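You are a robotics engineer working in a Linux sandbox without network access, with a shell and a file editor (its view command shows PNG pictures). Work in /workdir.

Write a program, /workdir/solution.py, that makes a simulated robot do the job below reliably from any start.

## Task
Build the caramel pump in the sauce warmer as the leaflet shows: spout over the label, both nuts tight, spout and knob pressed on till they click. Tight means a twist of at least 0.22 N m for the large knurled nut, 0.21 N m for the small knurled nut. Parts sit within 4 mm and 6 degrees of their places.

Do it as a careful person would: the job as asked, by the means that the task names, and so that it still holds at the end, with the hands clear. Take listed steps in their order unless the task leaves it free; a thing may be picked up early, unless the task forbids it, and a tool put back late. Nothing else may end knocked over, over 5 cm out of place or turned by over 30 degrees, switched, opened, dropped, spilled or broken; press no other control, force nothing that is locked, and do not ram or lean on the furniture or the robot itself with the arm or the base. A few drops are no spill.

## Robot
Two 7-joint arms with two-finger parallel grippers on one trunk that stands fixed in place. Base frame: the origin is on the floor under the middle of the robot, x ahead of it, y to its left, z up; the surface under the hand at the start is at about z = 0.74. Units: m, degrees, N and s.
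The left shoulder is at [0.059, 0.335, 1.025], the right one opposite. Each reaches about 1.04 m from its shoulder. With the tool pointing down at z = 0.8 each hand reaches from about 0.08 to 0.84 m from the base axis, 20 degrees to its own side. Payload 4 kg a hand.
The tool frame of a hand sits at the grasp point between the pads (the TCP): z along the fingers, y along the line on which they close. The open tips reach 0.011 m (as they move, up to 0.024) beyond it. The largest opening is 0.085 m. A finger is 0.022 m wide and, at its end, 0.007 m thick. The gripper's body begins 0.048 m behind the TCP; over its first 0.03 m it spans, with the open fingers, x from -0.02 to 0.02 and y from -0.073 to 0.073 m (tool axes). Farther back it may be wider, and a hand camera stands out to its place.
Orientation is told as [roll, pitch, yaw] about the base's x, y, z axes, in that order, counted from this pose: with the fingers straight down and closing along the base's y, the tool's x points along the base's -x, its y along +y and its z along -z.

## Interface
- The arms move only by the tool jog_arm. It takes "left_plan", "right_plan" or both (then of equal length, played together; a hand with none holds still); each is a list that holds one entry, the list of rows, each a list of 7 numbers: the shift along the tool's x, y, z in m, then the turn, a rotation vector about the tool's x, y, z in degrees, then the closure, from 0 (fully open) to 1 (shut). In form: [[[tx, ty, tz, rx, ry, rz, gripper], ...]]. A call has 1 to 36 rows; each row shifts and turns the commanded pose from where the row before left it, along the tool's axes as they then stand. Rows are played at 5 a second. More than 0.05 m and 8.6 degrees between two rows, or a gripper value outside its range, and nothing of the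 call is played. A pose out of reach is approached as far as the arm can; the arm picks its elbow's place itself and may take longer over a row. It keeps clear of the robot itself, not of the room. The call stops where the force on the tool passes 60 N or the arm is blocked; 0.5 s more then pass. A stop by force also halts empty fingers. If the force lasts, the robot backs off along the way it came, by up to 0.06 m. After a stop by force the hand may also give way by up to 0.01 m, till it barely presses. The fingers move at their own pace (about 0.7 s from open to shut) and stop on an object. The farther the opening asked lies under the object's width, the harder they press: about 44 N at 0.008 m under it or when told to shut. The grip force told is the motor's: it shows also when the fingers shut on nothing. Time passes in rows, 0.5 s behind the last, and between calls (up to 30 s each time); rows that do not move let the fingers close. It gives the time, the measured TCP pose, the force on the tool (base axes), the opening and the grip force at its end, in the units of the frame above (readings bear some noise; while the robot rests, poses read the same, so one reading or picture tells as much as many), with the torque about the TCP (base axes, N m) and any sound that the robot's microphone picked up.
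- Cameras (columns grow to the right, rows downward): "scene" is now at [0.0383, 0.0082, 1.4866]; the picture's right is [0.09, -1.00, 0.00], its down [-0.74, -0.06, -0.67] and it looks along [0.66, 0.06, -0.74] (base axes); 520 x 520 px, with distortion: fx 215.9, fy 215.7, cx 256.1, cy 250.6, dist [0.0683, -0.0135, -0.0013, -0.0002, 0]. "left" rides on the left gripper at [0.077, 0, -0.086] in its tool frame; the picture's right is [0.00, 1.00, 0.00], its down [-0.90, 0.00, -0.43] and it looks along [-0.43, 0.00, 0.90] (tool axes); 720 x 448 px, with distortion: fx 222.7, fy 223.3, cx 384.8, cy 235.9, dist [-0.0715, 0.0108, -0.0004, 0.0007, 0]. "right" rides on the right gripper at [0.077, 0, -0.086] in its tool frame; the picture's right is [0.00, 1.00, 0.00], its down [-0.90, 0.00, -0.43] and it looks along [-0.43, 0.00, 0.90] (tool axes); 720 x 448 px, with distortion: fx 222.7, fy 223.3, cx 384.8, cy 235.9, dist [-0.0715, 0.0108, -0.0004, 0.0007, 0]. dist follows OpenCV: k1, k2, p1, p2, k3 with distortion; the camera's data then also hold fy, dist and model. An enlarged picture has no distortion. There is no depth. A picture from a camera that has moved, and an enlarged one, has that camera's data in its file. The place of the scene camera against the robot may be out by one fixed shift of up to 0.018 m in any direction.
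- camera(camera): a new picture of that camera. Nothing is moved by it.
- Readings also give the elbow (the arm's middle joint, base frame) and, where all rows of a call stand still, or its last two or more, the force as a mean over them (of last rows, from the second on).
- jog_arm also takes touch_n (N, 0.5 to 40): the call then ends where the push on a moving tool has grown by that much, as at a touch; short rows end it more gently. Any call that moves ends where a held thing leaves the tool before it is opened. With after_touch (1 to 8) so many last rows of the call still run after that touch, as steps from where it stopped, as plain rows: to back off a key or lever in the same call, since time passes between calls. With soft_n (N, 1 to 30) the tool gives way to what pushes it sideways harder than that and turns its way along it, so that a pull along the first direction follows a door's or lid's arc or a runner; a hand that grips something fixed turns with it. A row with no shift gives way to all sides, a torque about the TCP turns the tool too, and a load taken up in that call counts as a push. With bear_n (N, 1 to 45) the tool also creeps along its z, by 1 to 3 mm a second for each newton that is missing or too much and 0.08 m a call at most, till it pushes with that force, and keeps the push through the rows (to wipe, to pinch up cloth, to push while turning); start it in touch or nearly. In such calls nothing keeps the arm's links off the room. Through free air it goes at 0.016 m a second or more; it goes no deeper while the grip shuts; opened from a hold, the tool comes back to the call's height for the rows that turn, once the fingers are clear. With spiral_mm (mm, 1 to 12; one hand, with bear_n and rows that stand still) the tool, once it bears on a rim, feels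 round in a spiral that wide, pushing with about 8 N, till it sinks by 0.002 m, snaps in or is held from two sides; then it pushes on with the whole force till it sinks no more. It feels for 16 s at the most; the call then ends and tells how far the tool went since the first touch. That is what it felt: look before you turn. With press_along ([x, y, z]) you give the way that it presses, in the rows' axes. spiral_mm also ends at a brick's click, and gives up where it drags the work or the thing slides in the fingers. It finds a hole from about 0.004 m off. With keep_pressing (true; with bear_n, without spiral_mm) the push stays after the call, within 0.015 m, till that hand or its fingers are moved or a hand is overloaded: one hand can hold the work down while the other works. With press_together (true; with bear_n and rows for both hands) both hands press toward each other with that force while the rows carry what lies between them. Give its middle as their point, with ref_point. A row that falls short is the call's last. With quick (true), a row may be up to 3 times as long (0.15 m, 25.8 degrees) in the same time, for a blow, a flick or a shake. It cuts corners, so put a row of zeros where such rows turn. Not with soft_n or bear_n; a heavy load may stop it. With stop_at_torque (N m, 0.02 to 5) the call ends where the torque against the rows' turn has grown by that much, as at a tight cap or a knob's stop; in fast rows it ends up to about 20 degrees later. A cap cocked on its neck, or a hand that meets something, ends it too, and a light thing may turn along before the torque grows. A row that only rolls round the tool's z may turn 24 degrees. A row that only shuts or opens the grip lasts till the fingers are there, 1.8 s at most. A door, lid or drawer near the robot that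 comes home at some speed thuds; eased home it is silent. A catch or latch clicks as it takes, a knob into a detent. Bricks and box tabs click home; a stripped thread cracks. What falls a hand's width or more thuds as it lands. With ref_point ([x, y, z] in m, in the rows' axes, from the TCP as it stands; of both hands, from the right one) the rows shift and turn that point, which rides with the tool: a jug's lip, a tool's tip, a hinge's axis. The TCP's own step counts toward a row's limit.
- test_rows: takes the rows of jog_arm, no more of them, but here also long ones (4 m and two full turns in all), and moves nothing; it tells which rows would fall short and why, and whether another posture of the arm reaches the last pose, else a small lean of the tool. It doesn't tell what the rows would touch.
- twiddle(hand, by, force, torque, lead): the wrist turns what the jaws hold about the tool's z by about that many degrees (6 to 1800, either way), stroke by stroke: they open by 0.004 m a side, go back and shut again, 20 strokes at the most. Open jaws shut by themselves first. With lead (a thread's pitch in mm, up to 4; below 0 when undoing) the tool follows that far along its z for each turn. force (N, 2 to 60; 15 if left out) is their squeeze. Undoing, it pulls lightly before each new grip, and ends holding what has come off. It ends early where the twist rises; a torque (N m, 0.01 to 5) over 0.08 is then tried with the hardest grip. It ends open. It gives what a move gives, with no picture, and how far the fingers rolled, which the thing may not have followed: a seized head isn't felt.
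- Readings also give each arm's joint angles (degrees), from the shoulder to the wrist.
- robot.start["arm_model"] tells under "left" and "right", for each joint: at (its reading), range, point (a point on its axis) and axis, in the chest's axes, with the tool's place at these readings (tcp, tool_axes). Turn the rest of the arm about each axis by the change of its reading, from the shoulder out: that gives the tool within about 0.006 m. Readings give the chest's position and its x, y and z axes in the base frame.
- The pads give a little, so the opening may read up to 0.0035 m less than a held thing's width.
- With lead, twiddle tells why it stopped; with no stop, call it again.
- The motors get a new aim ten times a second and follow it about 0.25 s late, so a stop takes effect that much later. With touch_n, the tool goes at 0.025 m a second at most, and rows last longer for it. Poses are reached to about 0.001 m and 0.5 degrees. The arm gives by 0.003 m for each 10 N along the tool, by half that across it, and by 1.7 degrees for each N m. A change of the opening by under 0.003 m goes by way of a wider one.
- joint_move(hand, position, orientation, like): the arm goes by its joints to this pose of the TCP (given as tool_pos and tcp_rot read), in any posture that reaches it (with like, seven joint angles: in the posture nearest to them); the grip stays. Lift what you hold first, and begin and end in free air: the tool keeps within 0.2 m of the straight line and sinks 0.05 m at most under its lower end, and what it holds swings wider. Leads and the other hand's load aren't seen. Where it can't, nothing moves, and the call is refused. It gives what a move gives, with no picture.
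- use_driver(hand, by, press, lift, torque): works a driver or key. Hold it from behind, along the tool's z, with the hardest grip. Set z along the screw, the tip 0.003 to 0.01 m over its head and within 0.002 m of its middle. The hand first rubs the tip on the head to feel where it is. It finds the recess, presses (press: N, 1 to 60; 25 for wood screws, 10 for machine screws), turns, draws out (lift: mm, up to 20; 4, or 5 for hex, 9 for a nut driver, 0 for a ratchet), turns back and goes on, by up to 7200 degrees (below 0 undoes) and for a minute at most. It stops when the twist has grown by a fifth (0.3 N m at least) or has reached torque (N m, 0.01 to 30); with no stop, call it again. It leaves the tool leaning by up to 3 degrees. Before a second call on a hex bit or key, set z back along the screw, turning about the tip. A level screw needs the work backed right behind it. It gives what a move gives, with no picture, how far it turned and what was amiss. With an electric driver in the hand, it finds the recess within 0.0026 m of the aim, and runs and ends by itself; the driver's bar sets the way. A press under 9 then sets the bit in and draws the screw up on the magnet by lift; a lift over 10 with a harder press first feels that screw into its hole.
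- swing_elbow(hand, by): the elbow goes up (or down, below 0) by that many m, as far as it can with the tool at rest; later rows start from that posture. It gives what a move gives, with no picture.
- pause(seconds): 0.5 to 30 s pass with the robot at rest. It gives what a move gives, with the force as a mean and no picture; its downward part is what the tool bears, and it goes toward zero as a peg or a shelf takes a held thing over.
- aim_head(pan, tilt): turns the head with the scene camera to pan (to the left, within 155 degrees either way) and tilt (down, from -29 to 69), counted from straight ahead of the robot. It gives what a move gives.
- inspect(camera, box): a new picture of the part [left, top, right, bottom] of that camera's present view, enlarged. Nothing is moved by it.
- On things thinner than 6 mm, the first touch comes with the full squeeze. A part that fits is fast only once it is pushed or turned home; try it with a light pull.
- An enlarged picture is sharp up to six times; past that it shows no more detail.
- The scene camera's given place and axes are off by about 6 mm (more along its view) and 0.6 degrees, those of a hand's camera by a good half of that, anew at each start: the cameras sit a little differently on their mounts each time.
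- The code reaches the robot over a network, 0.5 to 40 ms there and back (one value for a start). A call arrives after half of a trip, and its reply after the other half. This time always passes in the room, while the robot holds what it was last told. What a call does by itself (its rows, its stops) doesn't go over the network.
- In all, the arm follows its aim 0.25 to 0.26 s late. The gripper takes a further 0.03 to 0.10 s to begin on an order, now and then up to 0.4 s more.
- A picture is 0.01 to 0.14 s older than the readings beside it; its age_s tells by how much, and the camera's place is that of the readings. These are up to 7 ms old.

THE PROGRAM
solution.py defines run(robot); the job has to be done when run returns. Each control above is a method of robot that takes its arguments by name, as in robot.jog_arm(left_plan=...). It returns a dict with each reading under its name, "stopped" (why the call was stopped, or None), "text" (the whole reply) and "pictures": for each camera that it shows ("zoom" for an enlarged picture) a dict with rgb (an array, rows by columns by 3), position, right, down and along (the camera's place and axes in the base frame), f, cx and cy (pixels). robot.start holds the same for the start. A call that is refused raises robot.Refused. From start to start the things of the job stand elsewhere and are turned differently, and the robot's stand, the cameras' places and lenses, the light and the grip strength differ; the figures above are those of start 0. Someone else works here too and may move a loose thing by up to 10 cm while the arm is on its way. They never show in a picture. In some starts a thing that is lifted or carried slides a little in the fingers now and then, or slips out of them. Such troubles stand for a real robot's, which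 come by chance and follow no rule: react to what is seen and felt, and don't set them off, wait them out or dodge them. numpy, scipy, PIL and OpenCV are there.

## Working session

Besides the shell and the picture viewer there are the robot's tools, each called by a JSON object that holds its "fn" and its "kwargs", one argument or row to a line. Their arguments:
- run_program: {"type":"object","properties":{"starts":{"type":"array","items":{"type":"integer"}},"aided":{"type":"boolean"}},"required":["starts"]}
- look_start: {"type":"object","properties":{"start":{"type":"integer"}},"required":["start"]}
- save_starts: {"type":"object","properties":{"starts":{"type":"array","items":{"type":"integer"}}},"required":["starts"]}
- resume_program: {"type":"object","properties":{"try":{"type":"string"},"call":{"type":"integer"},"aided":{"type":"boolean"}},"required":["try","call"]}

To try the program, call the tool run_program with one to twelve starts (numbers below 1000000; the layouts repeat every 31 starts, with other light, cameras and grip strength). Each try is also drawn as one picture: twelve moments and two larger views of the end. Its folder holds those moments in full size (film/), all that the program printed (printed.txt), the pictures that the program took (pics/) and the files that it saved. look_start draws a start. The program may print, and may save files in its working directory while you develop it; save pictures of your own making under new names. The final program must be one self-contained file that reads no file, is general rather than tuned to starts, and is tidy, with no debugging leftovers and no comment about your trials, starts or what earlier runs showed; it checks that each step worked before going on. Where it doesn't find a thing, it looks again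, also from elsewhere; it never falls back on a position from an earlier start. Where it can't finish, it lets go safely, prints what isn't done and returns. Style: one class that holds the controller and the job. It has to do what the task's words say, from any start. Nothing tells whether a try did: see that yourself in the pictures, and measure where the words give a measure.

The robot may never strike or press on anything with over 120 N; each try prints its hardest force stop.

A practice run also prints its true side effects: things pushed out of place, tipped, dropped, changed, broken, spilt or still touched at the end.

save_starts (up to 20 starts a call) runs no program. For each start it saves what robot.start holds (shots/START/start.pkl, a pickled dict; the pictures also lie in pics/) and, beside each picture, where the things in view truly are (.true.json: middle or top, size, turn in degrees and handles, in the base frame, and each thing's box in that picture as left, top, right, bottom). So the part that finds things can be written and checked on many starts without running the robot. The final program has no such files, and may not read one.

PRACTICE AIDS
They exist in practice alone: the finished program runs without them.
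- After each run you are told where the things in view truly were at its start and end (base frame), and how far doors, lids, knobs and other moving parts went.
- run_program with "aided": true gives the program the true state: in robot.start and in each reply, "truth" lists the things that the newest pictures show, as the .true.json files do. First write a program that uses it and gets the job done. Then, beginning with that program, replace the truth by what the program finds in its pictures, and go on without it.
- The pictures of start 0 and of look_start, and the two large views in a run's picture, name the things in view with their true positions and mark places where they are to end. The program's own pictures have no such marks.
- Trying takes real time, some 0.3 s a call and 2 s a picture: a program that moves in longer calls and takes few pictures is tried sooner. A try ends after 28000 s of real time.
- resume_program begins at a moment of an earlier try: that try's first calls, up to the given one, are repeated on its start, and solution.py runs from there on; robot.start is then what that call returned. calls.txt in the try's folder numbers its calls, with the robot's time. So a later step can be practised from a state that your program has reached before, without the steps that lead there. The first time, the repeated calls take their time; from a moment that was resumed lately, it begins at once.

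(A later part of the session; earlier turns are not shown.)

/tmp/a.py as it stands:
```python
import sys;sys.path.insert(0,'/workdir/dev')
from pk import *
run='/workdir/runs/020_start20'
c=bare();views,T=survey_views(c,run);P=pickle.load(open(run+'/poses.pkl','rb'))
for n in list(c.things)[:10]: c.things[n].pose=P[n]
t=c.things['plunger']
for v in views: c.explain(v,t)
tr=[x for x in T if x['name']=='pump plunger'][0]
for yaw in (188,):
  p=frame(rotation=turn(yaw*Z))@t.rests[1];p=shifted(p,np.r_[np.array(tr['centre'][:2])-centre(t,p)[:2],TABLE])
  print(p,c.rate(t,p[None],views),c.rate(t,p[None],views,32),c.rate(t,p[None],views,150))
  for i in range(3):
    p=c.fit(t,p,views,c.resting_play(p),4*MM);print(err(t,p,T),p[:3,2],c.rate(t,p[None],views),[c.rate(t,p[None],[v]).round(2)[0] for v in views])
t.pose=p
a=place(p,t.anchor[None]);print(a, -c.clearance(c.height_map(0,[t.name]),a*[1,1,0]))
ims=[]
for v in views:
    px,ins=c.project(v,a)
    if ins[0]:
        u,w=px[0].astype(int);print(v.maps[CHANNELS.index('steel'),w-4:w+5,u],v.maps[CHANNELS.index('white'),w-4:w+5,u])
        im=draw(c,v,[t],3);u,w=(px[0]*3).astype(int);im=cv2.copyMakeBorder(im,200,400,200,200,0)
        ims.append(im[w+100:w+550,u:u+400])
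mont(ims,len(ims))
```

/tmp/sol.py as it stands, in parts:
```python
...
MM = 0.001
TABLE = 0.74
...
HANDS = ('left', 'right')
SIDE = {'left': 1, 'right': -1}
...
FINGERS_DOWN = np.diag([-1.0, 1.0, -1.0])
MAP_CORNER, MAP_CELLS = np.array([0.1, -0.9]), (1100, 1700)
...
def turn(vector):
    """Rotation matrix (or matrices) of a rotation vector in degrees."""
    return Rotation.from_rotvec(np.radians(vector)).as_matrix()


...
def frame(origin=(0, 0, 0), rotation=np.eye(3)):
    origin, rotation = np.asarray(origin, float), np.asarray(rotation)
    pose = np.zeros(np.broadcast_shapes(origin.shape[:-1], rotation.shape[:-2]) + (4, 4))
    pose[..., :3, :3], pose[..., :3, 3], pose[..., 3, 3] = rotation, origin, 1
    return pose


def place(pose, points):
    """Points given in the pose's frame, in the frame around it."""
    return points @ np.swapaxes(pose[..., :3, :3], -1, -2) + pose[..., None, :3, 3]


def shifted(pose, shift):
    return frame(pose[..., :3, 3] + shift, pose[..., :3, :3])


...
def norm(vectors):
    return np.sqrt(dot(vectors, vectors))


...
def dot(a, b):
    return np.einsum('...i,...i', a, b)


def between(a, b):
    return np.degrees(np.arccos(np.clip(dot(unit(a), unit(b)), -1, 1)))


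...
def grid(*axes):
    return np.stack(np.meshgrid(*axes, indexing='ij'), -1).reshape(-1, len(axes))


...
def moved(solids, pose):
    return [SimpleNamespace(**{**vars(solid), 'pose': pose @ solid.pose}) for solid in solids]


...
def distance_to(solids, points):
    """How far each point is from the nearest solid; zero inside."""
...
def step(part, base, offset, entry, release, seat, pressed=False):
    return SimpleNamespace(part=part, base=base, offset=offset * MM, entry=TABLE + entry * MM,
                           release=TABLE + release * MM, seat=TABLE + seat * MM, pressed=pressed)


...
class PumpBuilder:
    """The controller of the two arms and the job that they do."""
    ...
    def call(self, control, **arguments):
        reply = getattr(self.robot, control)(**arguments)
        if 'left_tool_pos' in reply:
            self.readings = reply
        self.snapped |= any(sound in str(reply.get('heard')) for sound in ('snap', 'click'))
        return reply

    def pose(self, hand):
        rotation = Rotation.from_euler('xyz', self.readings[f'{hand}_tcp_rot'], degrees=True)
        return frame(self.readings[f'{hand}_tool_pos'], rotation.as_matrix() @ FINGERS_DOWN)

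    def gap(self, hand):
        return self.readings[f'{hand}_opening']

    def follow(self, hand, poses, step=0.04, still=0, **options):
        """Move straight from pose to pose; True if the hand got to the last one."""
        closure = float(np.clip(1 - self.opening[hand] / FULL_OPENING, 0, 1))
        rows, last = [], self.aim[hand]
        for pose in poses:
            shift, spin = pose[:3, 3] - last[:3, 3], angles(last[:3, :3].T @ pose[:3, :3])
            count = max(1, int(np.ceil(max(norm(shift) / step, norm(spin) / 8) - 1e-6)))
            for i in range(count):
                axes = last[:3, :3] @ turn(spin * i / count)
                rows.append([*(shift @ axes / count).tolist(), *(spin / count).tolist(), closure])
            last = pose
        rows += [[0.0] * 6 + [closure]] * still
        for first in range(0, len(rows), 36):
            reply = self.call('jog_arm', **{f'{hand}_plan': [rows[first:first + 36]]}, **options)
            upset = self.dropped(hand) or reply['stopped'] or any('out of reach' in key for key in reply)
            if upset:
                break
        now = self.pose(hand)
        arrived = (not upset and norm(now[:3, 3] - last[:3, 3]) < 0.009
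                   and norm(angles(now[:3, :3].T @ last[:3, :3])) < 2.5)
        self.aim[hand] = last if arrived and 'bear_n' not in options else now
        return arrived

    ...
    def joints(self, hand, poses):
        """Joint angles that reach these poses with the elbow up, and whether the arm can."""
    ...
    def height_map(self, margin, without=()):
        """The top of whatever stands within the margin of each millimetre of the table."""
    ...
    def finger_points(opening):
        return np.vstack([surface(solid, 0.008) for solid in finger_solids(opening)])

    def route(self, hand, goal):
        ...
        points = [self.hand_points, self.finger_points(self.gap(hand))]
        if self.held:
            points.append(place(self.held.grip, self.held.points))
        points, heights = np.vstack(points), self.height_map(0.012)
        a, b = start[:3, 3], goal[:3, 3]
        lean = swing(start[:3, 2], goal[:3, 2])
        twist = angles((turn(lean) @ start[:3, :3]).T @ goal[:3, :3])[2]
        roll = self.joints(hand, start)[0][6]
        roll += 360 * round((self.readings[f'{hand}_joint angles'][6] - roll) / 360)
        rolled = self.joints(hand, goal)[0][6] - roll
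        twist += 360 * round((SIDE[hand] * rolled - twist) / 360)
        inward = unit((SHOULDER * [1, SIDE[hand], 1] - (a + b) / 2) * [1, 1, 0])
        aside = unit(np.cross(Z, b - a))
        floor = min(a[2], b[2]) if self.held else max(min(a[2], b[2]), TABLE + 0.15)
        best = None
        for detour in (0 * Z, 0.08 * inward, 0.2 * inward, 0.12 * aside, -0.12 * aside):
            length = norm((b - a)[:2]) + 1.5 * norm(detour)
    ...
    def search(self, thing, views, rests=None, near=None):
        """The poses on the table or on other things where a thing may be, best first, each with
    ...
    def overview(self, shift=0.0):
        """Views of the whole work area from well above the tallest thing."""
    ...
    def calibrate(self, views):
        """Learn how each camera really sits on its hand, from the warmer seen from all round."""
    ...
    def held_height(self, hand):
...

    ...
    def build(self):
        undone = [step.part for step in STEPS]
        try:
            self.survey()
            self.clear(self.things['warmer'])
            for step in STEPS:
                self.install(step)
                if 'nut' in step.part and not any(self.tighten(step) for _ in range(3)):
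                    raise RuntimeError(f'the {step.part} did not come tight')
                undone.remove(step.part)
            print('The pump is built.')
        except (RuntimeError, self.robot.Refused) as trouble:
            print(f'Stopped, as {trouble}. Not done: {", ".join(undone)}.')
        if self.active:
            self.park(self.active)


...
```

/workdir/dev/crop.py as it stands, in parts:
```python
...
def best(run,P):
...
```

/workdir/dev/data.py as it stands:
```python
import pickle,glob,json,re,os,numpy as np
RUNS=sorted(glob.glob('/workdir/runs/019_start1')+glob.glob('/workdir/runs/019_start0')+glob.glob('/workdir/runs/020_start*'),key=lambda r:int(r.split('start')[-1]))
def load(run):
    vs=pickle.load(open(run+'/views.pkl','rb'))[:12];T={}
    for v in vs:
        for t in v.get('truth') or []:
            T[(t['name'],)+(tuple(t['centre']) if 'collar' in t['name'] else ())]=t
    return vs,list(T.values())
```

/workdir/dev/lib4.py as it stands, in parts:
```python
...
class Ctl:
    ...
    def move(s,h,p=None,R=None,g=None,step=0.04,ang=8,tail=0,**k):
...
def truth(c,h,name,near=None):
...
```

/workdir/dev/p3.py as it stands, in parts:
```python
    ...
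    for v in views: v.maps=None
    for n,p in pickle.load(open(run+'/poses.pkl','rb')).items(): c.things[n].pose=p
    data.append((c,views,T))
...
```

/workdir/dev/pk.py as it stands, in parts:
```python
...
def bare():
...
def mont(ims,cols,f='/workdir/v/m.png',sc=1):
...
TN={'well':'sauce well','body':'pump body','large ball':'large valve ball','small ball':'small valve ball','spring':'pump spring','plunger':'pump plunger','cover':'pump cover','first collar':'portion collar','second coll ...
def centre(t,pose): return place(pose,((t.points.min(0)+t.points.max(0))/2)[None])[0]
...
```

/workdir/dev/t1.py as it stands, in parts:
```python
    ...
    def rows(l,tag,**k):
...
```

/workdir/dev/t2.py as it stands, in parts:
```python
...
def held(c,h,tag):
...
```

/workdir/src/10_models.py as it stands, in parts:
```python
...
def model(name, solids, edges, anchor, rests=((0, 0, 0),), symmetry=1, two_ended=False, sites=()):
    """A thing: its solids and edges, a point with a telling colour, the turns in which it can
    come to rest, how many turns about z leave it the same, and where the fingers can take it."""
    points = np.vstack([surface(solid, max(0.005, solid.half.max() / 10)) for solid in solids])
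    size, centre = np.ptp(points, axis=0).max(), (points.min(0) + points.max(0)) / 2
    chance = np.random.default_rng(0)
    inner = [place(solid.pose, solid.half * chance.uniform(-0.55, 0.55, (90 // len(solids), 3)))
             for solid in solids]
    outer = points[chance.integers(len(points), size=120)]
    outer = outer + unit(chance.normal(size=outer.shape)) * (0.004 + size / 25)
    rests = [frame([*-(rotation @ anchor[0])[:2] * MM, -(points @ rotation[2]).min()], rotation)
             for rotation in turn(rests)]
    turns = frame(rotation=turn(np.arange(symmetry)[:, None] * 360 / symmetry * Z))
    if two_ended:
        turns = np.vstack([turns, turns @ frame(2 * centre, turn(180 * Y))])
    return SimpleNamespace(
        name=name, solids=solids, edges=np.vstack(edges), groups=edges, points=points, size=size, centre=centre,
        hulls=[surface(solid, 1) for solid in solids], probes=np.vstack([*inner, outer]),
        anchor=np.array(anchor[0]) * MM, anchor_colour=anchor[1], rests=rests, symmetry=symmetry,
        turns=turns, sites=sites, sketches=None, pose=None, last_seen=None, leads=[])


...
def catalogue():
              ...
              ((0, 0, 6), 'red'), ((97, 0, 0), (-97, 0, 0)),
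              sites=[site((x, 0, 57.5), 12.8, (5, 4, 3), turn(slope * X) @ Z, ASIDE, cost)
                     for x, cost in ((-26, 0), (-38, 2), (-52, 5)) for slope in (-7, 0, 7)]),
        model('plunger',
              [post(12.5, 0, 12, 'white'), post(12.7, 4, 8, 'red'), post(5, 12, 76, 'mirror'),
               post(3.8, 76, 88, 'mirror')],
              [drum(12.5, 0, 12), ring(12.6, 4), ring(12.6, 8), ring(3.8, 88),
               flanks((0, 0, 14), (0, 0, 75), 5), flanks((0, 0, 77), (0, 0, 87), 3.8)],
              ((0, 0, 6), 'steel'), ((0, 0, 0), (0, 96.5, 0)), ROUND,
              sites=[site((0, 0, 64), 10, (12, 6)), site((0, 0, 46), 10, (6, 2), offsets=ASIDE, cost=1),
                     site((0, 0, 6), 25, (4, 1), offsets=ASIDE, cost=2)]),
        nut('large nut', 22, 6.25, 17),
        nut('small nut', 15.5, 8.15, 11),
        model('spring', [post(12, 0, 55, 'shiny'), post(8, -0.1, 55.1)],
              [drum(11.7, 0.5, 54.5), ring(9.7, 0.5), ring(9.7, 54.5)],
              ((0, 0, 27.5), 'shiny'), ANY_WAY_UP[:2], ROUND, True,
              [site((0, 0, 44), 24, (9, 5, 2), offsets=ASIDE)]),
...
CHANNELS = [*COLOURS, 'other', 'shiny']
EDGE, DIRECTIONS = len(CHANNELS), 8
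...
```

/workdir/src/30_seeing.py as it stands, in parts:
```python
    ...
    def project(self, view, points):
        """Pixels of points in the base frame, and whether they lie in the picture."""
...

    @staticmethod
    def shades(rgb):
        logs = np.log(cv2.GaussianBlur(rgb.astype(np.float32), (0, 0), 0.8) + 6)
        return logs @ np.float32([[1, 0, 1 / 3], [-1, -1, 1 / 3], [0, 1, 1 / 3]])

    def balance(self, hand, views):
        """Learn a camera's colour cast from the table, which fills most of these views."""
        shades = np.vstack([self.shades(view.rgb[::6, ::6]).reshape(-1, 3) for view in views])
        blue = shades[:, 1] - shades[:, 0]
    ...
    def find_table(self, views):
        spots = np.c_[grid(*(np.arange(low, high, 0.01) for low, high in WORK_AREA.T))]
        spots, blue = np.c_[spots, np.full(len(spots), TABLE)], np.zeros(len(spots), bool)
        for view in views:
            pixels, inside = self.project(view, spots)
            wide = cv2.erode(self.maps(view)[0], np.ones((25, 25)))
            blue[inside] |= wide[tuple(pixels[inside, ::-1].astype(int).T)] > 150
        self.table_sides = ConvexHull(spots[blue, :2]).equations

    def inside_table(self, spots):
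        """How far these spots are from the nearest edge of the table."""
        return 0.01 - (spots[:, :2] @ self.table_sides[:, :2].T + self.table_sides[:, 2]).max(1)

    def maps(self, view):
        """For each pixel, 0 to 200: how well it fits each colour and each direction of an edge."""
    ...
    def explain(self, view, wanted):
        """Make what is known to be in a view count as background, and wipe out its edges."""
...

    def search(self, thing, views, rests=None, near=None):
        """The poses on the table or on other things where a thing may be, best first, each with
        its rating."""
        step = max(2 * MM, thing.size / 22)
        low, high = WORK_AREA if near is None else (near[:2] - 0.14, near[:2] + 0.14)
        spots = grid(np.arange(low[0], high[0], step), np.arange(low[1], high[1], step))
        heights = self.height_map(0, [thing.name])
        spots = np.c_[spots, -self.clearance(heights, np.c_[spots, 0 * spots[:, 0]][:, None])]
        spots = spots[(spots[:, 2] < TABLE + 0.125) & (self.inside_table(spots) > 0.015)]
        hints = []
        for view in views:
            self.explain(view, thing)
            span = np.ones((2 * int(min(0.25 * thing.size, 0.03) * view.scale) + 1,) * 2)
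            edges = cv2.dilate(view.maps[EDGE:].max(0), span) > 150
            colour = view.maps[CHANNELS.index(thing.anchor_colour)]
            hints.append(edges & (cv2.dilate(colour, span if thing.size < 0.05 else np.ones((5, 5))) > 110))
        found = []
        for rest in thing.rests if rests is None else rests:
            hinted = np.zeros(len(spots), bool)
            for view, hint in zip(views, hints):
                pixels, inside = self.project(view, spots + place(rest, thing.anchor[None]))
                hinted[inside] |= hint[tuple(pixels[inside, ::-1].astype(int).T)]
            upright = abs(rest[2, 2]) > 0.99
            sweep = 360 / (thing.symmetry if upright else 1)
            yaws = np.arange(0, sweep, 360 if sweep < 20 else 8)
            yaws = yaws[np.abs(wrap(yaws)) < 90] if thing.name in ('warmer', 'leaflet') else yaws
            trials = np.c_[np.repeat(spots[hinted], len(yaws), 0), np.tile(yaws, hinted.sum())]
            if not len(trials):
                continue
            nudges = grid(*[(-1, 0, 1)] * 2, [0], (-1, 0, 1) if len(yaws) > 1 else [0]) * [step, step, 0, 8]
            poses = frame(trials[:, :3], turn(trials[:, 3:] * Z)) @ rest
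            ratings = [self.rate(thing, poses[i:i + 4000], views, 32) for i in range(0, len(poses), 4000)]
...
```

```bash
cd /workdir/dev && cat >> /tmp/a.py <<'E'
orig=c.rate
def rate(thing,poses,views,samples=None):
    r=orig(thing,poses,views,samples)
    if samples:
        d=norm(centre_all(poses)-centre(t,p));ok=(d<0.006)&(dot(poses[:,:3,2],p[:3,2])>.98)
        print(samples,len(poses),np.sort(r)[::-1][[0,len(r)//10,len(r)//2]].round(2),r[ok].round(2), (poses[:,2,3]>.8).mean().round(2))
    return r
centre_all=lambda P:place(P,t.centre[None])[:,0]
c.rate=rate;t.pose=None
c.search(t,views,t.rests[1:])
E
python3 /tmp/a.py | tail -32
```

```text
32 4000 [0.23 0.15 0.11] [] 0.29
32 4000 [0.24 0.16 0.11] [] 0.27
32 4000 [0.26 0.16 0.11] [] 0.3
32 4000 [0.25 0.15 0.11] [] 0.34
32 4000 [0.31 0.16 0.1 ] [] 0.55
32 4000 [0.24 0.16 0.11] [] 0.59
32 4000 [0.28 0.16 0.12] [] 0.63
32 4000 [0.3  0.16 0.12] [] 0.63
32 4000 [0.23 0.16 0.11] [] 0.49
32 4000 [0.24 0.15 0.11] [] 0.43
32 4000 [0.26 0.15 0.11] [] 0.38
32 4000 [0.25 0.15 0.1 ] [] 0.37
32 4000 [0.27 0.15 0.09] [] 0.0
32 4000 [0.26 0.14 0.08] [] 0.0
32 4000 [0.23 0.12 0.08] [] 0.0
32 4000 [0.21 0.14 0.1 ] [] 0.0
32 4000 [0.22 0.15 0.1 ] [] 0.0
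32 4000 [0.2  0.15 0.09] [] 0.0
32 4000 [0.19 0.15 0.1 ] [] 0.11
32 4000 [0.19 0.16 0.11] [] 0.35
32 4000 [0.19 0.14 0.08] [] 0.39
32 4000 [0.22 0.14 0.07] [] 0.48
32 4000 [0.27 0.15 0.08] [] 0.4
32 4000 [0.23 0.14 0.09] [] 0.31
32 4000 [0.24 0.14 0.09] [] 0.0
32 4000 [0.21 0.14 0.09] [] 0.0
32 4000 [0.18 0.15 0.09] [] 0.0
32 1290 [0.18 0.11 0.06] [] 0.0
150 2500 [0.33 0.23 0.19] [] 0.16
150 648 [0.34 0.27 0.21] [] 0.12
150 324 [0.34 0.29 0.24] [] 0.25
150 216 [0.37 0.33 0.29] [] 0.38
```

```bash
cd /workdir && python3 - <<'E'
import re
def sub(f,a,b):
    s=open(f).read();assert s.count(a)==1,(f,a,s.count(a));open(f,'w').write(s.replace(a,b))
sub('src/10_models.py',"anchor_colour=anchor[1], rests","anchor_colours=anchor[1:], rests")
sub('src/10_models.py',"((0, 0, 6), 'steel'), ((0, 0, 0), (0, 96.5, 0))","((0, 0, 6), 'steel', 'red'), ((0, 0, 0), (0, 96.5, 0))")
sub('src/10_models.py','''a point with a telling colour, the turns in which it can
    come to rest, how many turns about z leave it the same, and where the fingers can take it."""''','''a point with a telling colour (and another when it lies), the
    turns in which it can rest, how many turns about z leave it the same, and where to take it."""''')
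sub('src/30_seeing.py','''        hints = []
        for view in views:
            self.explain(view, thing)
            span = np.ones((2 * int(min(0.25 * thing.size, 0.03) * view.scale) + 1,) * 2)
            edges = cv2.dilate(view.maps[EDGE:].max(0), span) > 150
            colour = view.maps[CHANNELS.index(thing.anchor_colour)]
            hints.append(edges & (cv2.dilate(colour, span if thing.size < 0.05 else np.ones((5, 5))) > 110))
        found = []
        for rest in thing.rests if rests is None else rests:
            hinted = np.zeros(len(spots), bool)
            for view, hint in zip(views, hints):
                pixels, inside = self.project(view, spots + place(rest, thing.anchor[None]))
                hinted[inside] |= hint[tuple(pixels[inside, ::-1].astype(int).T)]
            upright = abs(rest[2, 2]) > 0.99
''','''        for view in views:
            self.explain(view, thing)
        found = []
        for rest in thing.rests if rests is None else rests:
            upright, hinted = abs(rest[2, 2]) > 0.99, np.zeros(len(spots), bool)
            for view in views:
                hint = self.hint(view, thing, thing.anchor_colours[0 if upright else -1])
                pixels, inside = self.project(view, spots + place(rest, thing.anchor[None]))
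                hinted[inside] |= hint[tuple(pixels[inside, ::-1].astype(int).T)]
''')
sub('src/30_seeing.py','''    def search(self, thing, views''','''    @staticmethod
    def hint(view, thing, colour):
        """The pixels that have a thing's telling colour and some edge near them."""
        span = np.ones((2 * int(min(0.25 * thing.size, 0.03) * view.scale) + 1,) * 2)
        coloured = cv2.dilate(view.maps[CHANNELS.index(colour)], span if thing.size < 0.05 else np.ones((5, 5)))
        return (coloured > 110) & (cv2.dilate(view.maps[EDGE:].max(0), span) > 150)

    def search(self, thing, views''')
E
cat > /workdir/dev/sub.py <<'E'
def sub(f,a,b):
    f='/workdir/src/'+f if '/' not in f else f
    s=open(f).read();assert s.count(a)==1,(f,a,s.count(a));open(f,'w').write(s.replace(a,b))
E
cd dev && python3 p1.py 20 13 2>&1 | cut -c1-420
```

```text
_start13 |llet 92/63 |wmer 72/32 |dard 81/34 |well 63/0 |cver 81/41 |body 84/46 |knob 79/0 |flar 87/76 |slar 78/0 |sout 59/18 |pger 69/33 |lnut 85/0 |snut 74/28 |sing 45/13 |lall 47/35 |sall 62/30 28s [610. 139.] -0.1
_start20 |llet 95/68 |wmer 85/47 |dard 86/37 |well 75/0 |cver 86/34 |body 89/0 |knob 81/0 |flar 91/88 |slar 89/0 |sout 64/24 |pger 58/32 |lnut 84/0 |snut 75/23 |sing 72/20 |lall 47/41 |sall 62/0 27s [660. -60.] -0.0
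```

```bash
cd /workdir && python3 - <<'E'
import json,glob
d=json.load(open('shots/20/pics/000_scene.true.json'))
print({k:(v if k!='things' else len(v)) for k,v in d.items()})
import collections
for s in range(31):
    names=collections.Counter()
    T={}
    for f in glob.glob(f'shots/{s}/pics/*.true.json')+glob.glob(f'shots/{s+31}/pics/*.true.json'):
        for t in json.load(open(f))['things']: T[(t['name'],)+(tuple(round(x,2) for x in t['centre']) if 'collar' in t['name'] else ())]=t
    print(s,len(T),[k[0] for k in T if 'arm' in k[0]],end='; ')
E
cat shots/20/pics/000_scene.json | head -30 | tr -d '\n '
```

```text
{'time_s': 0.0, 'things': 15}
0 15 []; 1 15 []; 2 13 []; 3 15 []; 4 15 []; 5 15 []; 6 14 []; 7 14 []; 8 13 []; 9 14 []; 10 14 []; 11 14 []; 12 14 []; 13 15 []; 14 14 []; 15 13 []; 16 13 []; 17 13 []; 18 14 []; 19 14 []; 20 15 []; 21 15 []; 22 14 []; 23 14 []; 24 14 []; 25 13 []; 26 14 []; 27 14 []; 28 15 []; 29 13 []; 30 14 []; {"position":[0.0428,-0.0163,1.4952],"right":[-0.1634,-0.9866,0.0],"down":[-0.6748,0.1118,-0.7294],"along":[0.7196,-0.1192,-0.684],"f":208.6,"cx":256.1,"cy":250.6,"fy":208.5,"dist":[0.0683,-0.0135,-0.0013,-0.0002,0],"model":"radial","age_s":0.101}
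```

```bash
cd /workdir/dev && cat > lay.py <<'E'
from pk import *
out={}
for s in range(31):
    c=bare();T={}
    for f in glob.glob(f'/workdir/shots/{s}/pics/*.true.json')+glob.glob(f'/workdir/shots/{s+31}/pics/*.true.json'):
        for t in json.load(open(f))['things']: T[(t['name'],)+(tuple(round(x,2) for x in t['centre']) if 'collar' in t['name'] else ())]=t
    T=list(T.values())
    for r in RUNS:
        if int(r.split('start')[-1])%31==s: T=load(r)[1]
    P={}
    for n,t in c.things.items():
        l=[x for x in T if x['name']==TN.get(n)]
        if n=='second collar': l=l[1:]
        if not l: continue
        x=l[0];yaw=x['yaw'];rest=t.rests[0]
        if n in('well','body','cover','leaflet'): yaw+=90
        if n=='spout': yaw+=-90 if x['tilt']>90 else 90
        if n in('plunger','spring') and x['tilt']>45: rest=t.rests[1];yaw-=90
        p=frame(rotation=turn(yaw*Z))@rest;p=shifted(p,np.array(x['centre'])-centre(t,p))
        lo=place(p,t.points)[:,2].min()
        if lo<TABLE+0.003: p=shifted(p,(TABLE-lo)*Z)
        P[n]=p;t.pose=p
    pic=pickle.load(open(f'/workdir/shots/{s}/start.pkl','rb'))['pictures']['scene']
    K=np.array([[pic['f'],0,pic['cx']],[0,pic['fy'],pic['cy']],[0,0,1]])
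    rgb=cv2.undistort(pic['rgb'],K,np.array(pic['dist'],float))
    R=np.array([pic[k] for k in('right','down','along')]);best=[]
    for x in (.56,.61,.66,.71):
        for y in np.arange(-.21,.25,.05):
            pts=np.array([x,y,.82])+np.vstack([grid((-.085,.085),np.linspace(-.055,.055,6),[0]),grid(np.linspace(-.09,.09,8),(-.048,.048),[0]),grid([-.1],np.linspace(-.055,.055,6),(-.01,-.07))])
            d=(pts-pic['position'])@R.T;u=(d[:,:2]/d[:,2:]*pic['f']+[pic['cx'],pic['cy']]).round().astype(int)
            col=np.log(rgb[u[:,1],u[:,0]]+6.);blue=col[:,2]-col[:,0]
            w=frame([x,y,TABLE]);hit=sum(distance_to(moved(c.things['warmer'].solids,w),place(p,c.things[n].points)).min()<=0 for n,p in P.items() if 'ball' not in n)
            best.append((blue.mean()+hit,x,y))
    b=sorted(best);P['warmer']=frame([b[0][1],b[0][2],TABLE])
    print(s,np.round(b[0],2),np.round(b[1][0],2),[n for n in c.things if n not in P])
    out[s]=P
pickle.dump(out,open('layouts.pkl','wb'))
E
python3 lay.py
```

```text
0 [-0.1   0.56  0.04] -0.06 []
1 [ 0.2   0.66 -0.11] 0.28 []
2 [0.06 0.61 0.04] 0.07 []
3 [ 0.    0.61 -0.01] 0.0 []
4 [ 0.04  0.61 -0.06] 0.21 []
5 [ 0.04  0.66 -0.06] 0.19 []
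6 [-0.06  0.61 -0.01] -0.04 ['leaflet']
7 [ 0.    0.71 -0.01] 0.0 ['leaflet']
8 [-0.1   0.71 -0.01] -0.01 []
9 [-0.18  0.56 -0.11] -0.16 ['leaflet']
10 [ 0.    0.66 -0.11] 0.01 ['leaflet']
11 [-0.14  0.66 -0.06] -0.13 ['leaflet']
12 [0.04 0.61 0.04] 0.14 []
13 [0.03 0.61 0.14] 0.35 []
14 [-0.03  0.61 -0.06] 0.11 []
15 [-0.03  0.61  0.04] -0.01 []
16 [ 0.02  0.61 -0.06] 0.06 ['leaflet', 'small ball']
17 [-0.04  0.61 -0.11] 0.06 ['leaflet', 'small ball']
18 [-0.02  0.66 -0.01] 0.03 ['leaflet']
19 [-0.15  0.66 -0.06] -0.11 []
20 [ 0.96  0.66 -0.06] 1.06 []
21 [-0.18  0.61  0.04] -0.03 []
22 [ 0.03  0.61 -0.16] 0.23 ['leaflet']
23 [ 0.08  0.66 -0.01] 0.13 ['leaflet']
24 [-0.    0.61  0.04] 0.1 ['leaflet']
25 [ 0.13  0.56 -0.11] 0.22 ['leaflet', 'small ball']
26 [0.05 0.61 0.04] 0.26 []
27 [ 0.04  0.71 -0.11] 0.1 ['leaflet']
28 [-0.09  0.61  0.04] 0.96 []
29 [ 0.12  0.61 -0.06] 0.18 ['leaflet', 'small ball']
30 [-0.01  0.61 -0.06] 0.01 ['leaflet']
```

```bash
cd /workdir/dev && cat > mock.py <<'E'
"""Kinematic stand-in: perfect perception, checks reach and collisions. usage: mock.py [-v] [-drop SEED] layouts"""
from pk import *
import traceback
LAY=pickle.load(open('/workdir/dev/layouts.pkl','rb'))
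V='-v' in sys.argv
DROP=int(sys.argv[sys.argv.index('-drop')+1]) if '-drop' in sys.argv else 0
class Rob:
    class Refused(Exception): pass
    def __init__(s):
        s.T={h:frame((0.33,0.56*SIDE[h],1.08),turn(180*Z)@FINGERS_DOWN) for h in HANDS};s.g={h:0.085 for h in HANDS};s.t=0;s.calls=0;s.pics=0
        s.roll={h:0 for h in HANDS};s.c=None;s.notes=[];s.start=dict(s.read(),pictures={h:{} for h in HANDS})
    def read(s,stopped=None,**k):
        d=dict(stopped=stopped,time_s=s.t,**k)
        for h in HANDS:
            d[h+'_tool_pos']=s.T[h][:3,3].tolist();d[h+'_tcp_rot']=Rotation.from_matrix(s.T[h][:3,:3]@FINGERS_DOWN).as_euler('xyz',degrees=True).tolist()
            d[h+'_opening']=s.g[h];j=PumpBuilder.joints(None,h,s.T[h])[0];j[6]+=360*round((s.roll[h]-j[6])/360);s.roll[h]=j[6];d[h+'_joint angles']=j.tolist()
        return d
    def note(s,x):
        if x not in s.notes: s.notes.append(x)
    def joint_move(s,hand,position,orientation,like):
        s.T[hand]=frame(position,Rotation.from_euler('xyz',orientation,degrees=True).as_matrix()@FINGERS_DOWN);s.t+=6;s.roll[hand]=like[6];s.note('jm') if s.t>20 else 0;return s.read()
    def twiddle(s,hand,**k):
        s.t+=100;return s.read('the twist at the wrist rose to the torque asked for')
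    def jog_arm(s,left_plan=None,right_plan=None,touch_n=None,bear_n=None,press_along=None):
        h='left' if left_plan else 'right';rows=np.array((left_plan or right_plan)[0]);c=s.c;s.calls+=1;s.t+=.5
        assert 1<=len(rows)<=36 and norm(rows[:,:3]).max()<=.05 and norm(rows[:,3:6]).max()<=8.6
        if bear_n:
            s.t+=len(rows)*.2;d=min(c.held_height(h)-c.step.seat,len(rows)*.0028);s.T[h]=shifted(s.T[h],-d*Z);return s.read(heard='snap' if c.held_height(h)-d<c.step.seat+1e-4 and c.step.pressed else None)
        for r in rows:
            T=s.T[h]@frame(r[:3],turn(r[3:6]));s.t+=.2 if not touch_n else max(.2,norm(r[:3])/.025)
            j=c.joints(h,T)[0];j[6]+=360*round((s.roll[h]-j[6])/360);s.roll[h]=j[6]
            if j[3]<1 or j[3]>147 or j[5]>119 or abs(j[6])>172: s.note(f'REACH {c.doing} {j.round()}');return s.read(**{'out of reach':1})
            if c.held and touch_n and place(T@c.held.grip,c.held.points)[:,2].min()<TABLE-1e-4: return s.read('touch')
            s.T[h]=T;want=0.085*(1-r[6])
            if not c.held: s.g[h]=c.move.grasp.width if want==0 else want
            pts=place(T,np.vstack([c.hand_points,c.finger_points(s.g[h])]))
            if pts[:,2].min()<TABLE: s.note(f'TABLE {c.doing}')
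            for n,p in c.truth.items():
                t=c.things[n]
                if t is c.held or norm(p[:2,3]-T[:2,3])>t.size+.25: continue
                if distance_to(moved(t.solids,p),pts).min()<=0 and not (n==c.doing and want<t.size+.01): s.note(f'HIT {n} by hand, doing {c.doing}')
                if c.held and not (touch_n or norm(r[:3])<.0101) and distance_to(moved(t.solids,p),place(T@c.held.grip,c.held.points)).min()<=0: s.note(f'HIT {n} by {c.held.name}')
            if c.held and DROP and c.held.name not in c.lost and T[2,3]>c.move.origin[2,3]+.05 and c.rng.random()<.1:
                c.lost.add(c.held.name);c.truth[c.held.name]=c.somewhere(c.held,T[:2,3],True);s.g[h]=0;return s.read('the held thing left the tool')
        return s.read()
class M(PumpBuilder):
    doing='survey';move=None
    def somewhere(s,t,near,any_rest=False):
        while True:
            rest=t.rests[s.rng.integers(len(t.rests)) if any_rest else 0]
            p=frame([*(near+s.rng.uniform(-.13,.13,2)),TABLE],turn(s.rng.uniform(0,360)*Z))@rest;P=place(p,t.points)
            if all(distance_to(moved(s.things[n].solids,q),np.vstack([P,P*[1,1,0]+[0,0,TABLE+.002]])).min()>.012 for n,q in s.truth.items() if n!=t.name) and P[:,0].min()>.3 and P[:,0].max()<.93: return p
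    def snap(s,h,points,margin=0): s.robot.pics+=1;return SimpleNamespace(hand=h)
    def survey(s):
        s.table_sides=ConvexHull(grid((.27,1.0),(-.72,.6))).equations
        s.overview()
        for n,t in s.things.items(): t.pose=s.truth[n].copy()
        s.calibrate([])
    def take_stock(s,names,views,any_way_up=False):
        for n in names: s.things[n].pose=s.truth[n].copy();s.things[n].leads=[(1,s.truth[n].copy())]
    def search(s,t,views,rests=None,near=None): return [(1,s.truth[t.name].copy())]
    def fit(s,t,pose,*a,**k): return pose
    def rate(s,t,poses,*a):
        if t.name not in s.truth or s.step and s.step.part==t.name and s.reviewing: return 1-norm(poses[:,:3,3]-t.pose[:3,3])
        return np.ones(len(poses))
    reviewing=False;step=None
    def review(s,step,h):
        s.reviewing=True;r=super().review(step,h);s.reviewing=False;s.truth[step.part]=s.things[step.part].pose.copy();return r
    def explain(s,*a): pass
    def other_ball_fits(s,*a): return False
    def share_seen(s,*a): return 1
    def look_in_hand(s,m): s.robot.pics+=1
    def install(s,step): s.step=step;super().install(step)
    def tighten(s,step):
        r=super().tighten(step)
        if not r: s.robot.note('tighten failed')
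        return r
    def plan(s,t,goal=None,rise=0.):
        s.doing=t.name;t0=time.process_time();m=s.move=super().plan(t,goal,rise);s.plan_t+=time.process_time()-t0
        a,b=t.pose@m.take,m.end@m.leave
        s.log.append(f"{t.name[0]+t.name[-3:]}:{m.hand[0]}{between(a[:3,2],-Z):.0f}>{between(b[:3,2],-Z):.0f}{'' if m.final and goal is not None else '*'}")
        if V: print(t.name,m.hand,t.pose[:3,3],m.end[:3,3],m.final,s.joints(m.hand,a)[0].round(),s.joints(m.hand,b)[0].round(),m.grasp.pad*1e3,m.grasp.cost)
        return m
    def let_go(s,m):
        t=s.held;s.truth[t.name]=s.pose(m.hand)@t.grip;super().let_go(m)
    def travel(s,h,goal):
        r=super().travel(h,goal)
        if not r: s.robot.note(f'no travel {s.doing} {sys._getframe(1).f_code.co_name}')
        return r
def layout(k):
    P=dict(LAY[k])
    for r in RUNS:
        if int(r.split('start')[-1])%31==k: P['warmer']=pickle.load(open(r+'/poses.pkl','rb'))['warmer']
    P['warmer'][0,3]=np.clip(P['warmer'][0,3],.61,.66)
    P.setdefault('leaflet',frame(P['warmer'][:3,3]+[.235,.27,0]))
    return P
args=[a for i,a in enumerate(sys.argv[1:]) if a[0]!='-' and sys.argv[i]!='-drop']
for k in map(int,args) if args else range(31):
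    r=Rob();c=M(r);r.c=c;c.truth=layout(k);c.log=[];c.plan_t=0;c.lost=set();c.rng=np.random.default_rng(k+100*DROP)
    for n,t in c.things.items():
        if n not in c.truth: c.truth[n]=c.somewhere(t,np.array([.6,-.3]))
    t0=time.process_time()
    import io,contextlib;buf=io.StringIO()
    try:
        with contextlib.redirect_stdout(sys.stdout if V else buf): c.build()
    except Exception: traceback.print_exc()
    msg=[l for l in buf.getvalue().splitlines() if 'slipped' not in l and 'is built' not in l]
    print(k,' '.join(c.log),f'| {r.t:.0f}s {r.calls}c {r.pics}p plan{c.plan_t:.0f}s',msg or '',r.notes or '',flush=True)
E
timeout 500 python3 mock.py -v 0 2>&1 | tail -30
```

```text
well left [0.41 0.07 0.74] [0.61 0.04 0.75] True [ 37.  33.   0. 106.  -0.  41.  42.] [ 28.  53.   0.  61.  -0.  66. -28.] [ 0.  0. 84.] 0.0
body left [0.55 0.44 0.74] [0.61 0.04 0.76] True [-10.  39.   0.  87.  -0.  54. -53.] [  27.   55.    0.   51.   -0.   75. -117.] [ 28.   0. 104.] 0.0
small ball right [ 0.75 -0.21  0.74] [0.57 0.04 0.87] True [10. 71.  0. 36.  0. 74.  7.] [36. 52.  0. 53. -0. 75. -6.] [0.  0.  6.5] 0.0
large ball right [ 0.45 -0.09  0.74] [0.64 0.04 0.87] True [ 31.  39.   0. 114.   1.  17.  -2.] [33. 52.  0. 53.  1. 65. -3.] [0. 0. 9.] 0.5
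spring right [ 0.39 -0.18  0.74] [0.64 0.04 0.84] True [ 32.  29.   0. 128.  25.  18. -76.] [33. 51.  0. 55.  1. 64. -3.] [ 0.  0. 44.] 0.0
plunger right [ 0.64 -0.25  0.74] [0.64 0.04 0.84] True [ 8. 44.  0. 87. -0. 39.  2.] [33. 50.  0. 53.  1. 67. -3.] [ 0.  0. 64.] 0.0
cover left [0.56 0.22 0.74] [0.61 0.04 0.86] True [13. 47.  0. 93.  0. 40. -6.] [ 28.  49.   0.  61.   0.  70. -28.] [-8.  0.  5.] 0.0
small nut right [ 0.66 -0.11  0.74] [0.57 0.04 0.86] True [20. 61.  0. 59.  0. 61.  7.] [36. 52.  0. 54.  0. 74. -6.] [0. 0. 9.] 0.0
large nut right [ 0.86 -0.21  0.74] [0.64 0.04 0.86] True [ 8. 71.  0. 37. -1. 51.  3.] [33. 44.  0. 73.  2. 43. -4.] [0. 0. 9.] 1.0
spout right [ 0.7  -0.31  0.75] [0.38 0.   0.75] False [-4. 62.  0. 55.  0. 63. 42.] [ 39.  41.   0. 108.   0.  31.   6.] [-26.    0.   57.5] 0.0
spout left [0.38 0.   0.75] [0.57 0.04 0.85] True [ 48.  51.   0.  83.  -1.  53. -93.] [ -5.  64.   0.  95. -85.  92.  69.] [-26.    0.   57.5] 1.0
first collar right [ 0.74 -0.05  0.74] [0.64 0.04 0.91] True [ 26.  72.   0.  33.   9.  69. -57.] [ 35.  52.   0.  46.   6.  74. -36.] [0. 0. 6.] 0.5
second collar right [ 0.59 -0.14  0.74] [0.64 0.04 0.91] True [20. 47.  0. 93. -1. 30.  4.] [32. 50.  0. 50. -2. 71. 14.] [0. 0. 6.] 0.5
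knob right [ 0.82 -0.1   0.74] [0.64 0.04 0.92] True [16. 69.  0. 42. -1. 48.  3.] [33. 42.  0. 66.  1. 51. -4.] [ 0.  0. 12.] 0.5
The pump is built.
0 well:l0>0 body:l0>0 sall:r0>0 lall:r10>10 sing:r10>10 pger:r10>10 cver:l0>0 snut:r0>0 lnut:r20>20 sout:r0>0* sout:l7>90 flar:r10>10 slar:r10>10 knob:r20>20 | 740s 254c 92p plan17s  
```

```bash
cd /workdir/dev
(timeout 560 python3 mock.py $(seq 1 15) > /tmp/m1.txt 2>&1 &) ; timeout 560 python3 mock.py $(seq 16 30) > /tmp/m2.txt 2>&1; sleep 5; cat /tmp/m1.txt /tmp/m2.txt | cut -c1-520
```

```text
1 well:l20>20 body:r0>0 sall:r0>0 | 178s 71c 36p plan3s ['Stopped, as no grasp was found that takes the large ball to its place. Not done: large ball, spring, plunger, cover, small nut, large nut, spout, first collar, second collar, knob.'] 
2  | 84s 24c 21p plan0s ['Stopped, as no grasp was found that takes the large ball to its place. Not done: well, body, small ball, large ball, spring, plunger, cover, small nut, large nut, spout, first collar, second collar, knob.'] 
3 well:l0>0 body:l15>15 sall:l0>0 lall:r0>0 sing:r10>10 pger:r10>10 cver:l0>0 snut:l0>0 lnut:r10>10 sout:l15>97 flar:r0>0 slar:r0>0 knob:r10>10 | 736s 244c 89p plan17s  
4 well:l0>0 body:l15>15 sall:r0>0 lall:r0>0 sing:r0>0 pger:r0>0 cver:l0>0 snut:r0>0 lnut:r10>10 sout:r0>0* sout:l7>90 flar:r10>10 slar:r15>15 knob:r0>0 | 738s 255c 92p plan18s  
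5 well:l10>10 body:l30>30 sall:r0>0 lall:r10>10 sing:r15>75 pger:r10>10 cver:l10>10 snut:r0>0 lnut:r10>10 sout:r0>0* sout:l7>90 flar:r10>10 slar:r20>20 knob:r10>10 | 757s 257c 92p plan17s  ['REACH cover [ 11.  11.   0. 138. -21.   3. 190.]', 'REACH cover [ 11.  11.   0. 138. -21.   3. 178.]', 'no travel cover park', 'jm', 'REACH spout [ 13.   3.   0. 140. -14.   7. 172.]']
6 well:l0>0 body:l15>15 sall:r0>0 lall:r0>0 sing:r0>0 pger:r20>20 cver:l0>0 snut:l10>10 lnut:r0>0 sout:r0>0* sout:l7>90 flar:r10>10 slar:r0>0 knob:r10>10 | 748s 256c 92p plan19s  
7 well:l10>10 body:l15>15 sall:r0>0 lall:r10>10 sing:r10>10 pger:r30>30 cver:l10>10 snut:r0>0 lnut:r10>10 sout:r0>0* sout:l7>90 flar:l10>10 slar:r10>10 knob:r10>10 | 748s 256c 92p plan17s  
8 well:l20>20 body:l15>15 sall:r0>0 lall:r10>10 sing:r40>50 pger:r10>10 cver:l10>10 snut:r30>30 lnut:r10>10 | 610s 182c 70p plan9s ['Stopped, as no grasp was found that takes the spout to its place. Not done: spout, first collar, second collar, knob.'] 
9 well:r0>0 body:r15>15 sall:r0>0 lall:r0>0 sing:r0>0 pger:r10>10 cver:r0>0 snut:r0>0 lnut:r0>0 sout:r0>0* sout:l7>90 flar:r0>0 slar:r0>0 knob:r10>10 | 738s 256c 92p plan20s  ['REACH survey [ 15.  11.   0. 139. -24.   4. 189.]', 'REACH survey [ 15.  11.   0. 139. -25.   4. 176.]', 'no travel survey park', 'jm']
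10 well:r0>0 body:r15>15 sall:r10>10 lall:r0>0 sing:r0>0 pger:r10>10 cver:l20>20 snut:r30>30 lnut:r0>0 sout:r15>15* sout:l7>90 flar:r10>10 slar:r15>15 knob:r10>10 | 759s 258c 92p plan29s  
11 well:l10>10 body:l30>30 sall:r0>0 lall:r10>10 sing:r20>20 pger:r10>10 cver:l10>10 snut:r0>0 lnut:r10>10 sout:r15>15* sout:l7>90 flar:r10>10 slar:r10>10 knob:r10>10 | 758s 260c 92p plan34s  ['REACH cover [ 11.  11.   0. 138. -21.   3. 190.]', 'REACH cover [ 11.  11.   0. 138. -21.   3. 178.]', 'no travel cover park', 'jm', 'REACH spout [ 13.   3.   0. 140. -14.   7. 172.]']
12 well:l0>0 body:l0>0 | 150s 55c 31p plan4s ['Stopped, as no grasp was found that takes the small ball to its place. Not done: small ball, large ball, spring, plunger, cover, small nut, large nut, spout, first collar, second collar, knob.'] 
13 well:l0>0 body:l0>0 sall:r10>10 lall:l20>20 sing:l0>0 pger:l0>0 cver:l0>0 snut:l10>10 lnut:r20>20 | 630s 185c 70p plan13s ['Stopped, as no grasp was found that takes the spout to its place. Not done: spout, first collar, second collar, knob.'] 
14  | 84s 24c 21p plan0s ['Stopped, as no grasp was found that takes the large ball to its place. Not done: well, body, small ball, large ball, spring, plunger, cover, small nut, large nut, spout, first collar, second collar, knob.'] 
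15 well:l0>0 body:l0>0 sall:r10>10 lall:l10>10 sing:l20>20 pger:r10>10 cver:l0>0 snut:r20>20 lnut:l0>0 sout:l15>97 flar:r10>10 slar:r10>10 knob:r10>10 | 762s 250c 89p plan29s  
16 well:l0>0 body:l15>15 sall:r0>0 lall:r0>0 sing:r0>0 pger:r0>0 cver:l0>0 snut:r0>0 lnut:r0>0 sout:r0>0* sout:l7>90 flar:r0>0 | 685s 225c 83p plan16s ['Stopped, as no grasp was found that takes the second collar to its place. Not done: second collar, knob.'] 
17 well:l10>10 body:l15>15 sall:r0>0 lall:r10>10 sing:r0>0 pger:r0>0 cver:r0>0 snut:r0>0 lnut:r10>10 sout:r0>0* sout:l7>90 flar:r0>0 slar:r10>10 knob:r20>20 | 733s 254c 92p plan18s  
18 well:l10>10 body:l15>15 sall:l0>0 lall:l10>10 sing:r10>10 pger:r10>10 cver:l10>10 snut:r20>20 lnut:r10>10 sout:r0>0* sout:l7>90 flar:r10>10 slar:r10>10 knob:r10>10 | 729s 254c 92p plan18s  
19 well:l10>10 body:r15>15 sall:r0>0 lall:r10>10 sing:r40>50 pger:r10>10 cver:l10>10 snut:r0>0 lnut:r10>10 | 600s 183c 70p plan9s ['Stopped, as no grasp was found that takes the spout to its place. Not done: spout, first collar, second collar, knob.'] ['REACH cover [ 11.  11.   0. 138. -21.   3. 190.]', 'REACH cover [ 11.  11.   0. 138. -21.   3. 178.]', 'no travel cover park', 'jm']
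20 well:l10>10 body:r30>30 sall:r0>0 lall:l10>10 sing:r20>20 | 245s 103c 46p plan5s ['Stopped, as no grasp was found that takes the plunger to its place. Not done: plunger, cover, small nut, large nut, spout, first collar, second collar, knob.'] 
21 well:l0>0 body:l0>0 sall:r0>0 lall:r50>50 sing:r10>10 pger:r10>10 cver:l0>0 snut:r0>0 lnut:l0>0 sout:r0>0* sout:l7>90 flar:r10>10 slar:r10>10 knob:r10>10 | 742s 256c 92p plan19s  
22 well:r0>0 body:r0>0 sall:r0>0 lall:r10>10 sing:r30>60 pger:r0>0 cver:l20>20 snut:r0>0 lnut:r0>0 sout:r0>0* sout:l7>90 flar:r10>10 slar:r0>0 knob:r0>0 | 743s 256c 92p plan18s  
23 well:l10>10 body:l15>15 sall:r0>0 lall:r10>10 sing:r10>10 pger:r10>10 cver:l10>10 snut:r0>0 lnut:l10>10 sout:r15>15* sout:l7>90 flar:l15>15 slar:r10>10 knob:r20>20 | 758s 258c 92p plan21s  
24 well:l0>0 body:l0>0 sall:r0>0 lall:l0>0 sing:r10>10 pger:r10>10 cver:l0>0 snut:l0>0 lnut:r10>10 sout:r15>15* sout:l7>90 flar:r10>10 slar:r10>10 knob:r10>10 | 758s 258c 92p plan34s  
25 well:l10>10 body:l15>15 sall:r0>0 lall:r10>10 sing:r20>20 pger:r0>0 cver:l10>10 snut:r0>0 lnut:r0>0 sout:r0>0* sout:l7>90 flar:r15>15 slar:r0>0 knob:r10>10 | 763s 258c 92p plan39s  
26 well:l0>0 body:l0>0 sall:r10>10 lall:r10>10 sing:r10>10 pger:r10>10 cver:l0>0 snut:r10>10 lnut:r10>10 sout:r0>0* sout:l7>90 flar:r20>20 slar:r10>10 knob:r10>10 | 753s 257c 92p plan30s  
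27 well:r0>0 body:r15>15 sall:r0>0 lall:r10>10 sing:r0>0 pger:r10>10 cver:l20>20 snut:r0>0 lnut:r0>0 sout:r0>0* sout:l7>90 flar:r15>15 slar:r20>20 knob:r10>10 | 768s 259c 92p plan31s  ['HIT warmer by well']
28 well:l0>0 body:l0>0 sall:r0>0 lall:r10>10 sing:r10>10 pger:r10>10 cver:r0>0 snut:r0>0 lnut:r10>10 sout:r0>0* sout:l7>90 flar:r30>30 slar:r10>10 knob:l10>10 | 759s 257c 92p plan33s  
/tmp/sol.py:494: UserWarning: Gimbal lock detected. Setting third angle to zero since it is not possible to uniquely determine all angles.
  reply = getattr(self.robot, control)(**arguments)
```

```bash
cd /workdir/dev && cat > top.py <<'E'
from pk import *
LAY=pickle.load(open('/workdir/dev/layouts.pkl','rb'))
ims=[]
for a in sys.argv[1:]:
    k,n=a.split(':');k=int(k);n=n.replace('_',' ');c=bare();P=dict(LAY[k])
    for r in RUNS:
        if int(r.split('start')[-1])%31==k: P['warmer']=pickle.load(open(r+'/poses.pkl','rb'))['warmer']
    P['warmer'][0,3]=np.clip(P['warmer'][0,3],.61,.66)
    for m,p in P.items(): c.things[m].pose=p
    t=c.things[n];ce=centre(t,t.pose);print(k,n,ce*1e3,'warmer',P['warmer'][:2,3]*1e3)
    H=c.height_map(0,[n]);H2=c.height_map(0);i,j=((ce[:2]-MAP_CORNER)/MM).astype(int)
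    g=np.clip((H-TABLE)/.1*200+(H>TABLE+.001)*55,0,255).astype(np.uint8);im=np.dstack([g]*3);im[H2!=H]=(0,0,255)
    im=np.ascontiguousarray(im[i-100:i+100,j-100:j+100][::-1,::-1]);im=cv2.resize(im,None,fx=1.5,fy=1.5);cv2.putText(im,a,(3,15),0,.5,(0,255,0));im[:,-1]=255;im[-1]=255;ims.append(im)
mont(ims,4)
E
python3 top.py 1:large_ball 2:large_ball 14:large_ball 12:small_ball 16:second_collar 20:plunger 8:spout 13:spout 19:spout 21:large_ball 29:plunger 5:spout; tail -3 /tmp/m2.txt | cut -c1-400
```

```text
1 large ball [ 636. -193.  749.] warmer [ 659.35 -109.77]
2 large ball [684.  -4. 761.] warmer [659.4  -10.03]
14 large ball [657. -69. 761.] warmer [610.55 -59.71]
12 small ball [608.  -70.  746.5] warmer [610.17  40.31]
16 second collar [729.   13.  746.1] warmer [610. -60.]
20 plunger [ 579.  -143.   748.8] warmer [659.77 -59.72]
8 spout [ 431.   -184.    749.47] warmer [659.99  -9.5 ]
13 spout [ 869.   -224.    749.47] warmer [610.   139.37]
19 spout [ 878.   -267.    749.47] warmer [659.79 -60.08]
21 large ball [629. -56. 749.] warmer [610.  40.]
29 plunger [ 601.  -214.   748.8] warmer [610. -60.]
5 spout [ 769.   -326.    749.47] warmer [659.51 -59.55]
28 well:l0>0 body:l0>0 sall:r0>0 lall:r10>10 sing:r10>10 pger:r10>10 cver:r0>0 snut:r0>0 lnut:r10>10 sout:r0>0* sout:l7>90 flar:r30>30 slar:r10>10 knob:l10>10 | 759s 257c 92p plan33s  
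/tmp/sol.py:494: UserWarning: Gimbal lock detected. Setting third angle to zero since it is not possible to uniquely determine all angles.
  reply = getattr(self.robot, control)(**arguments)
```

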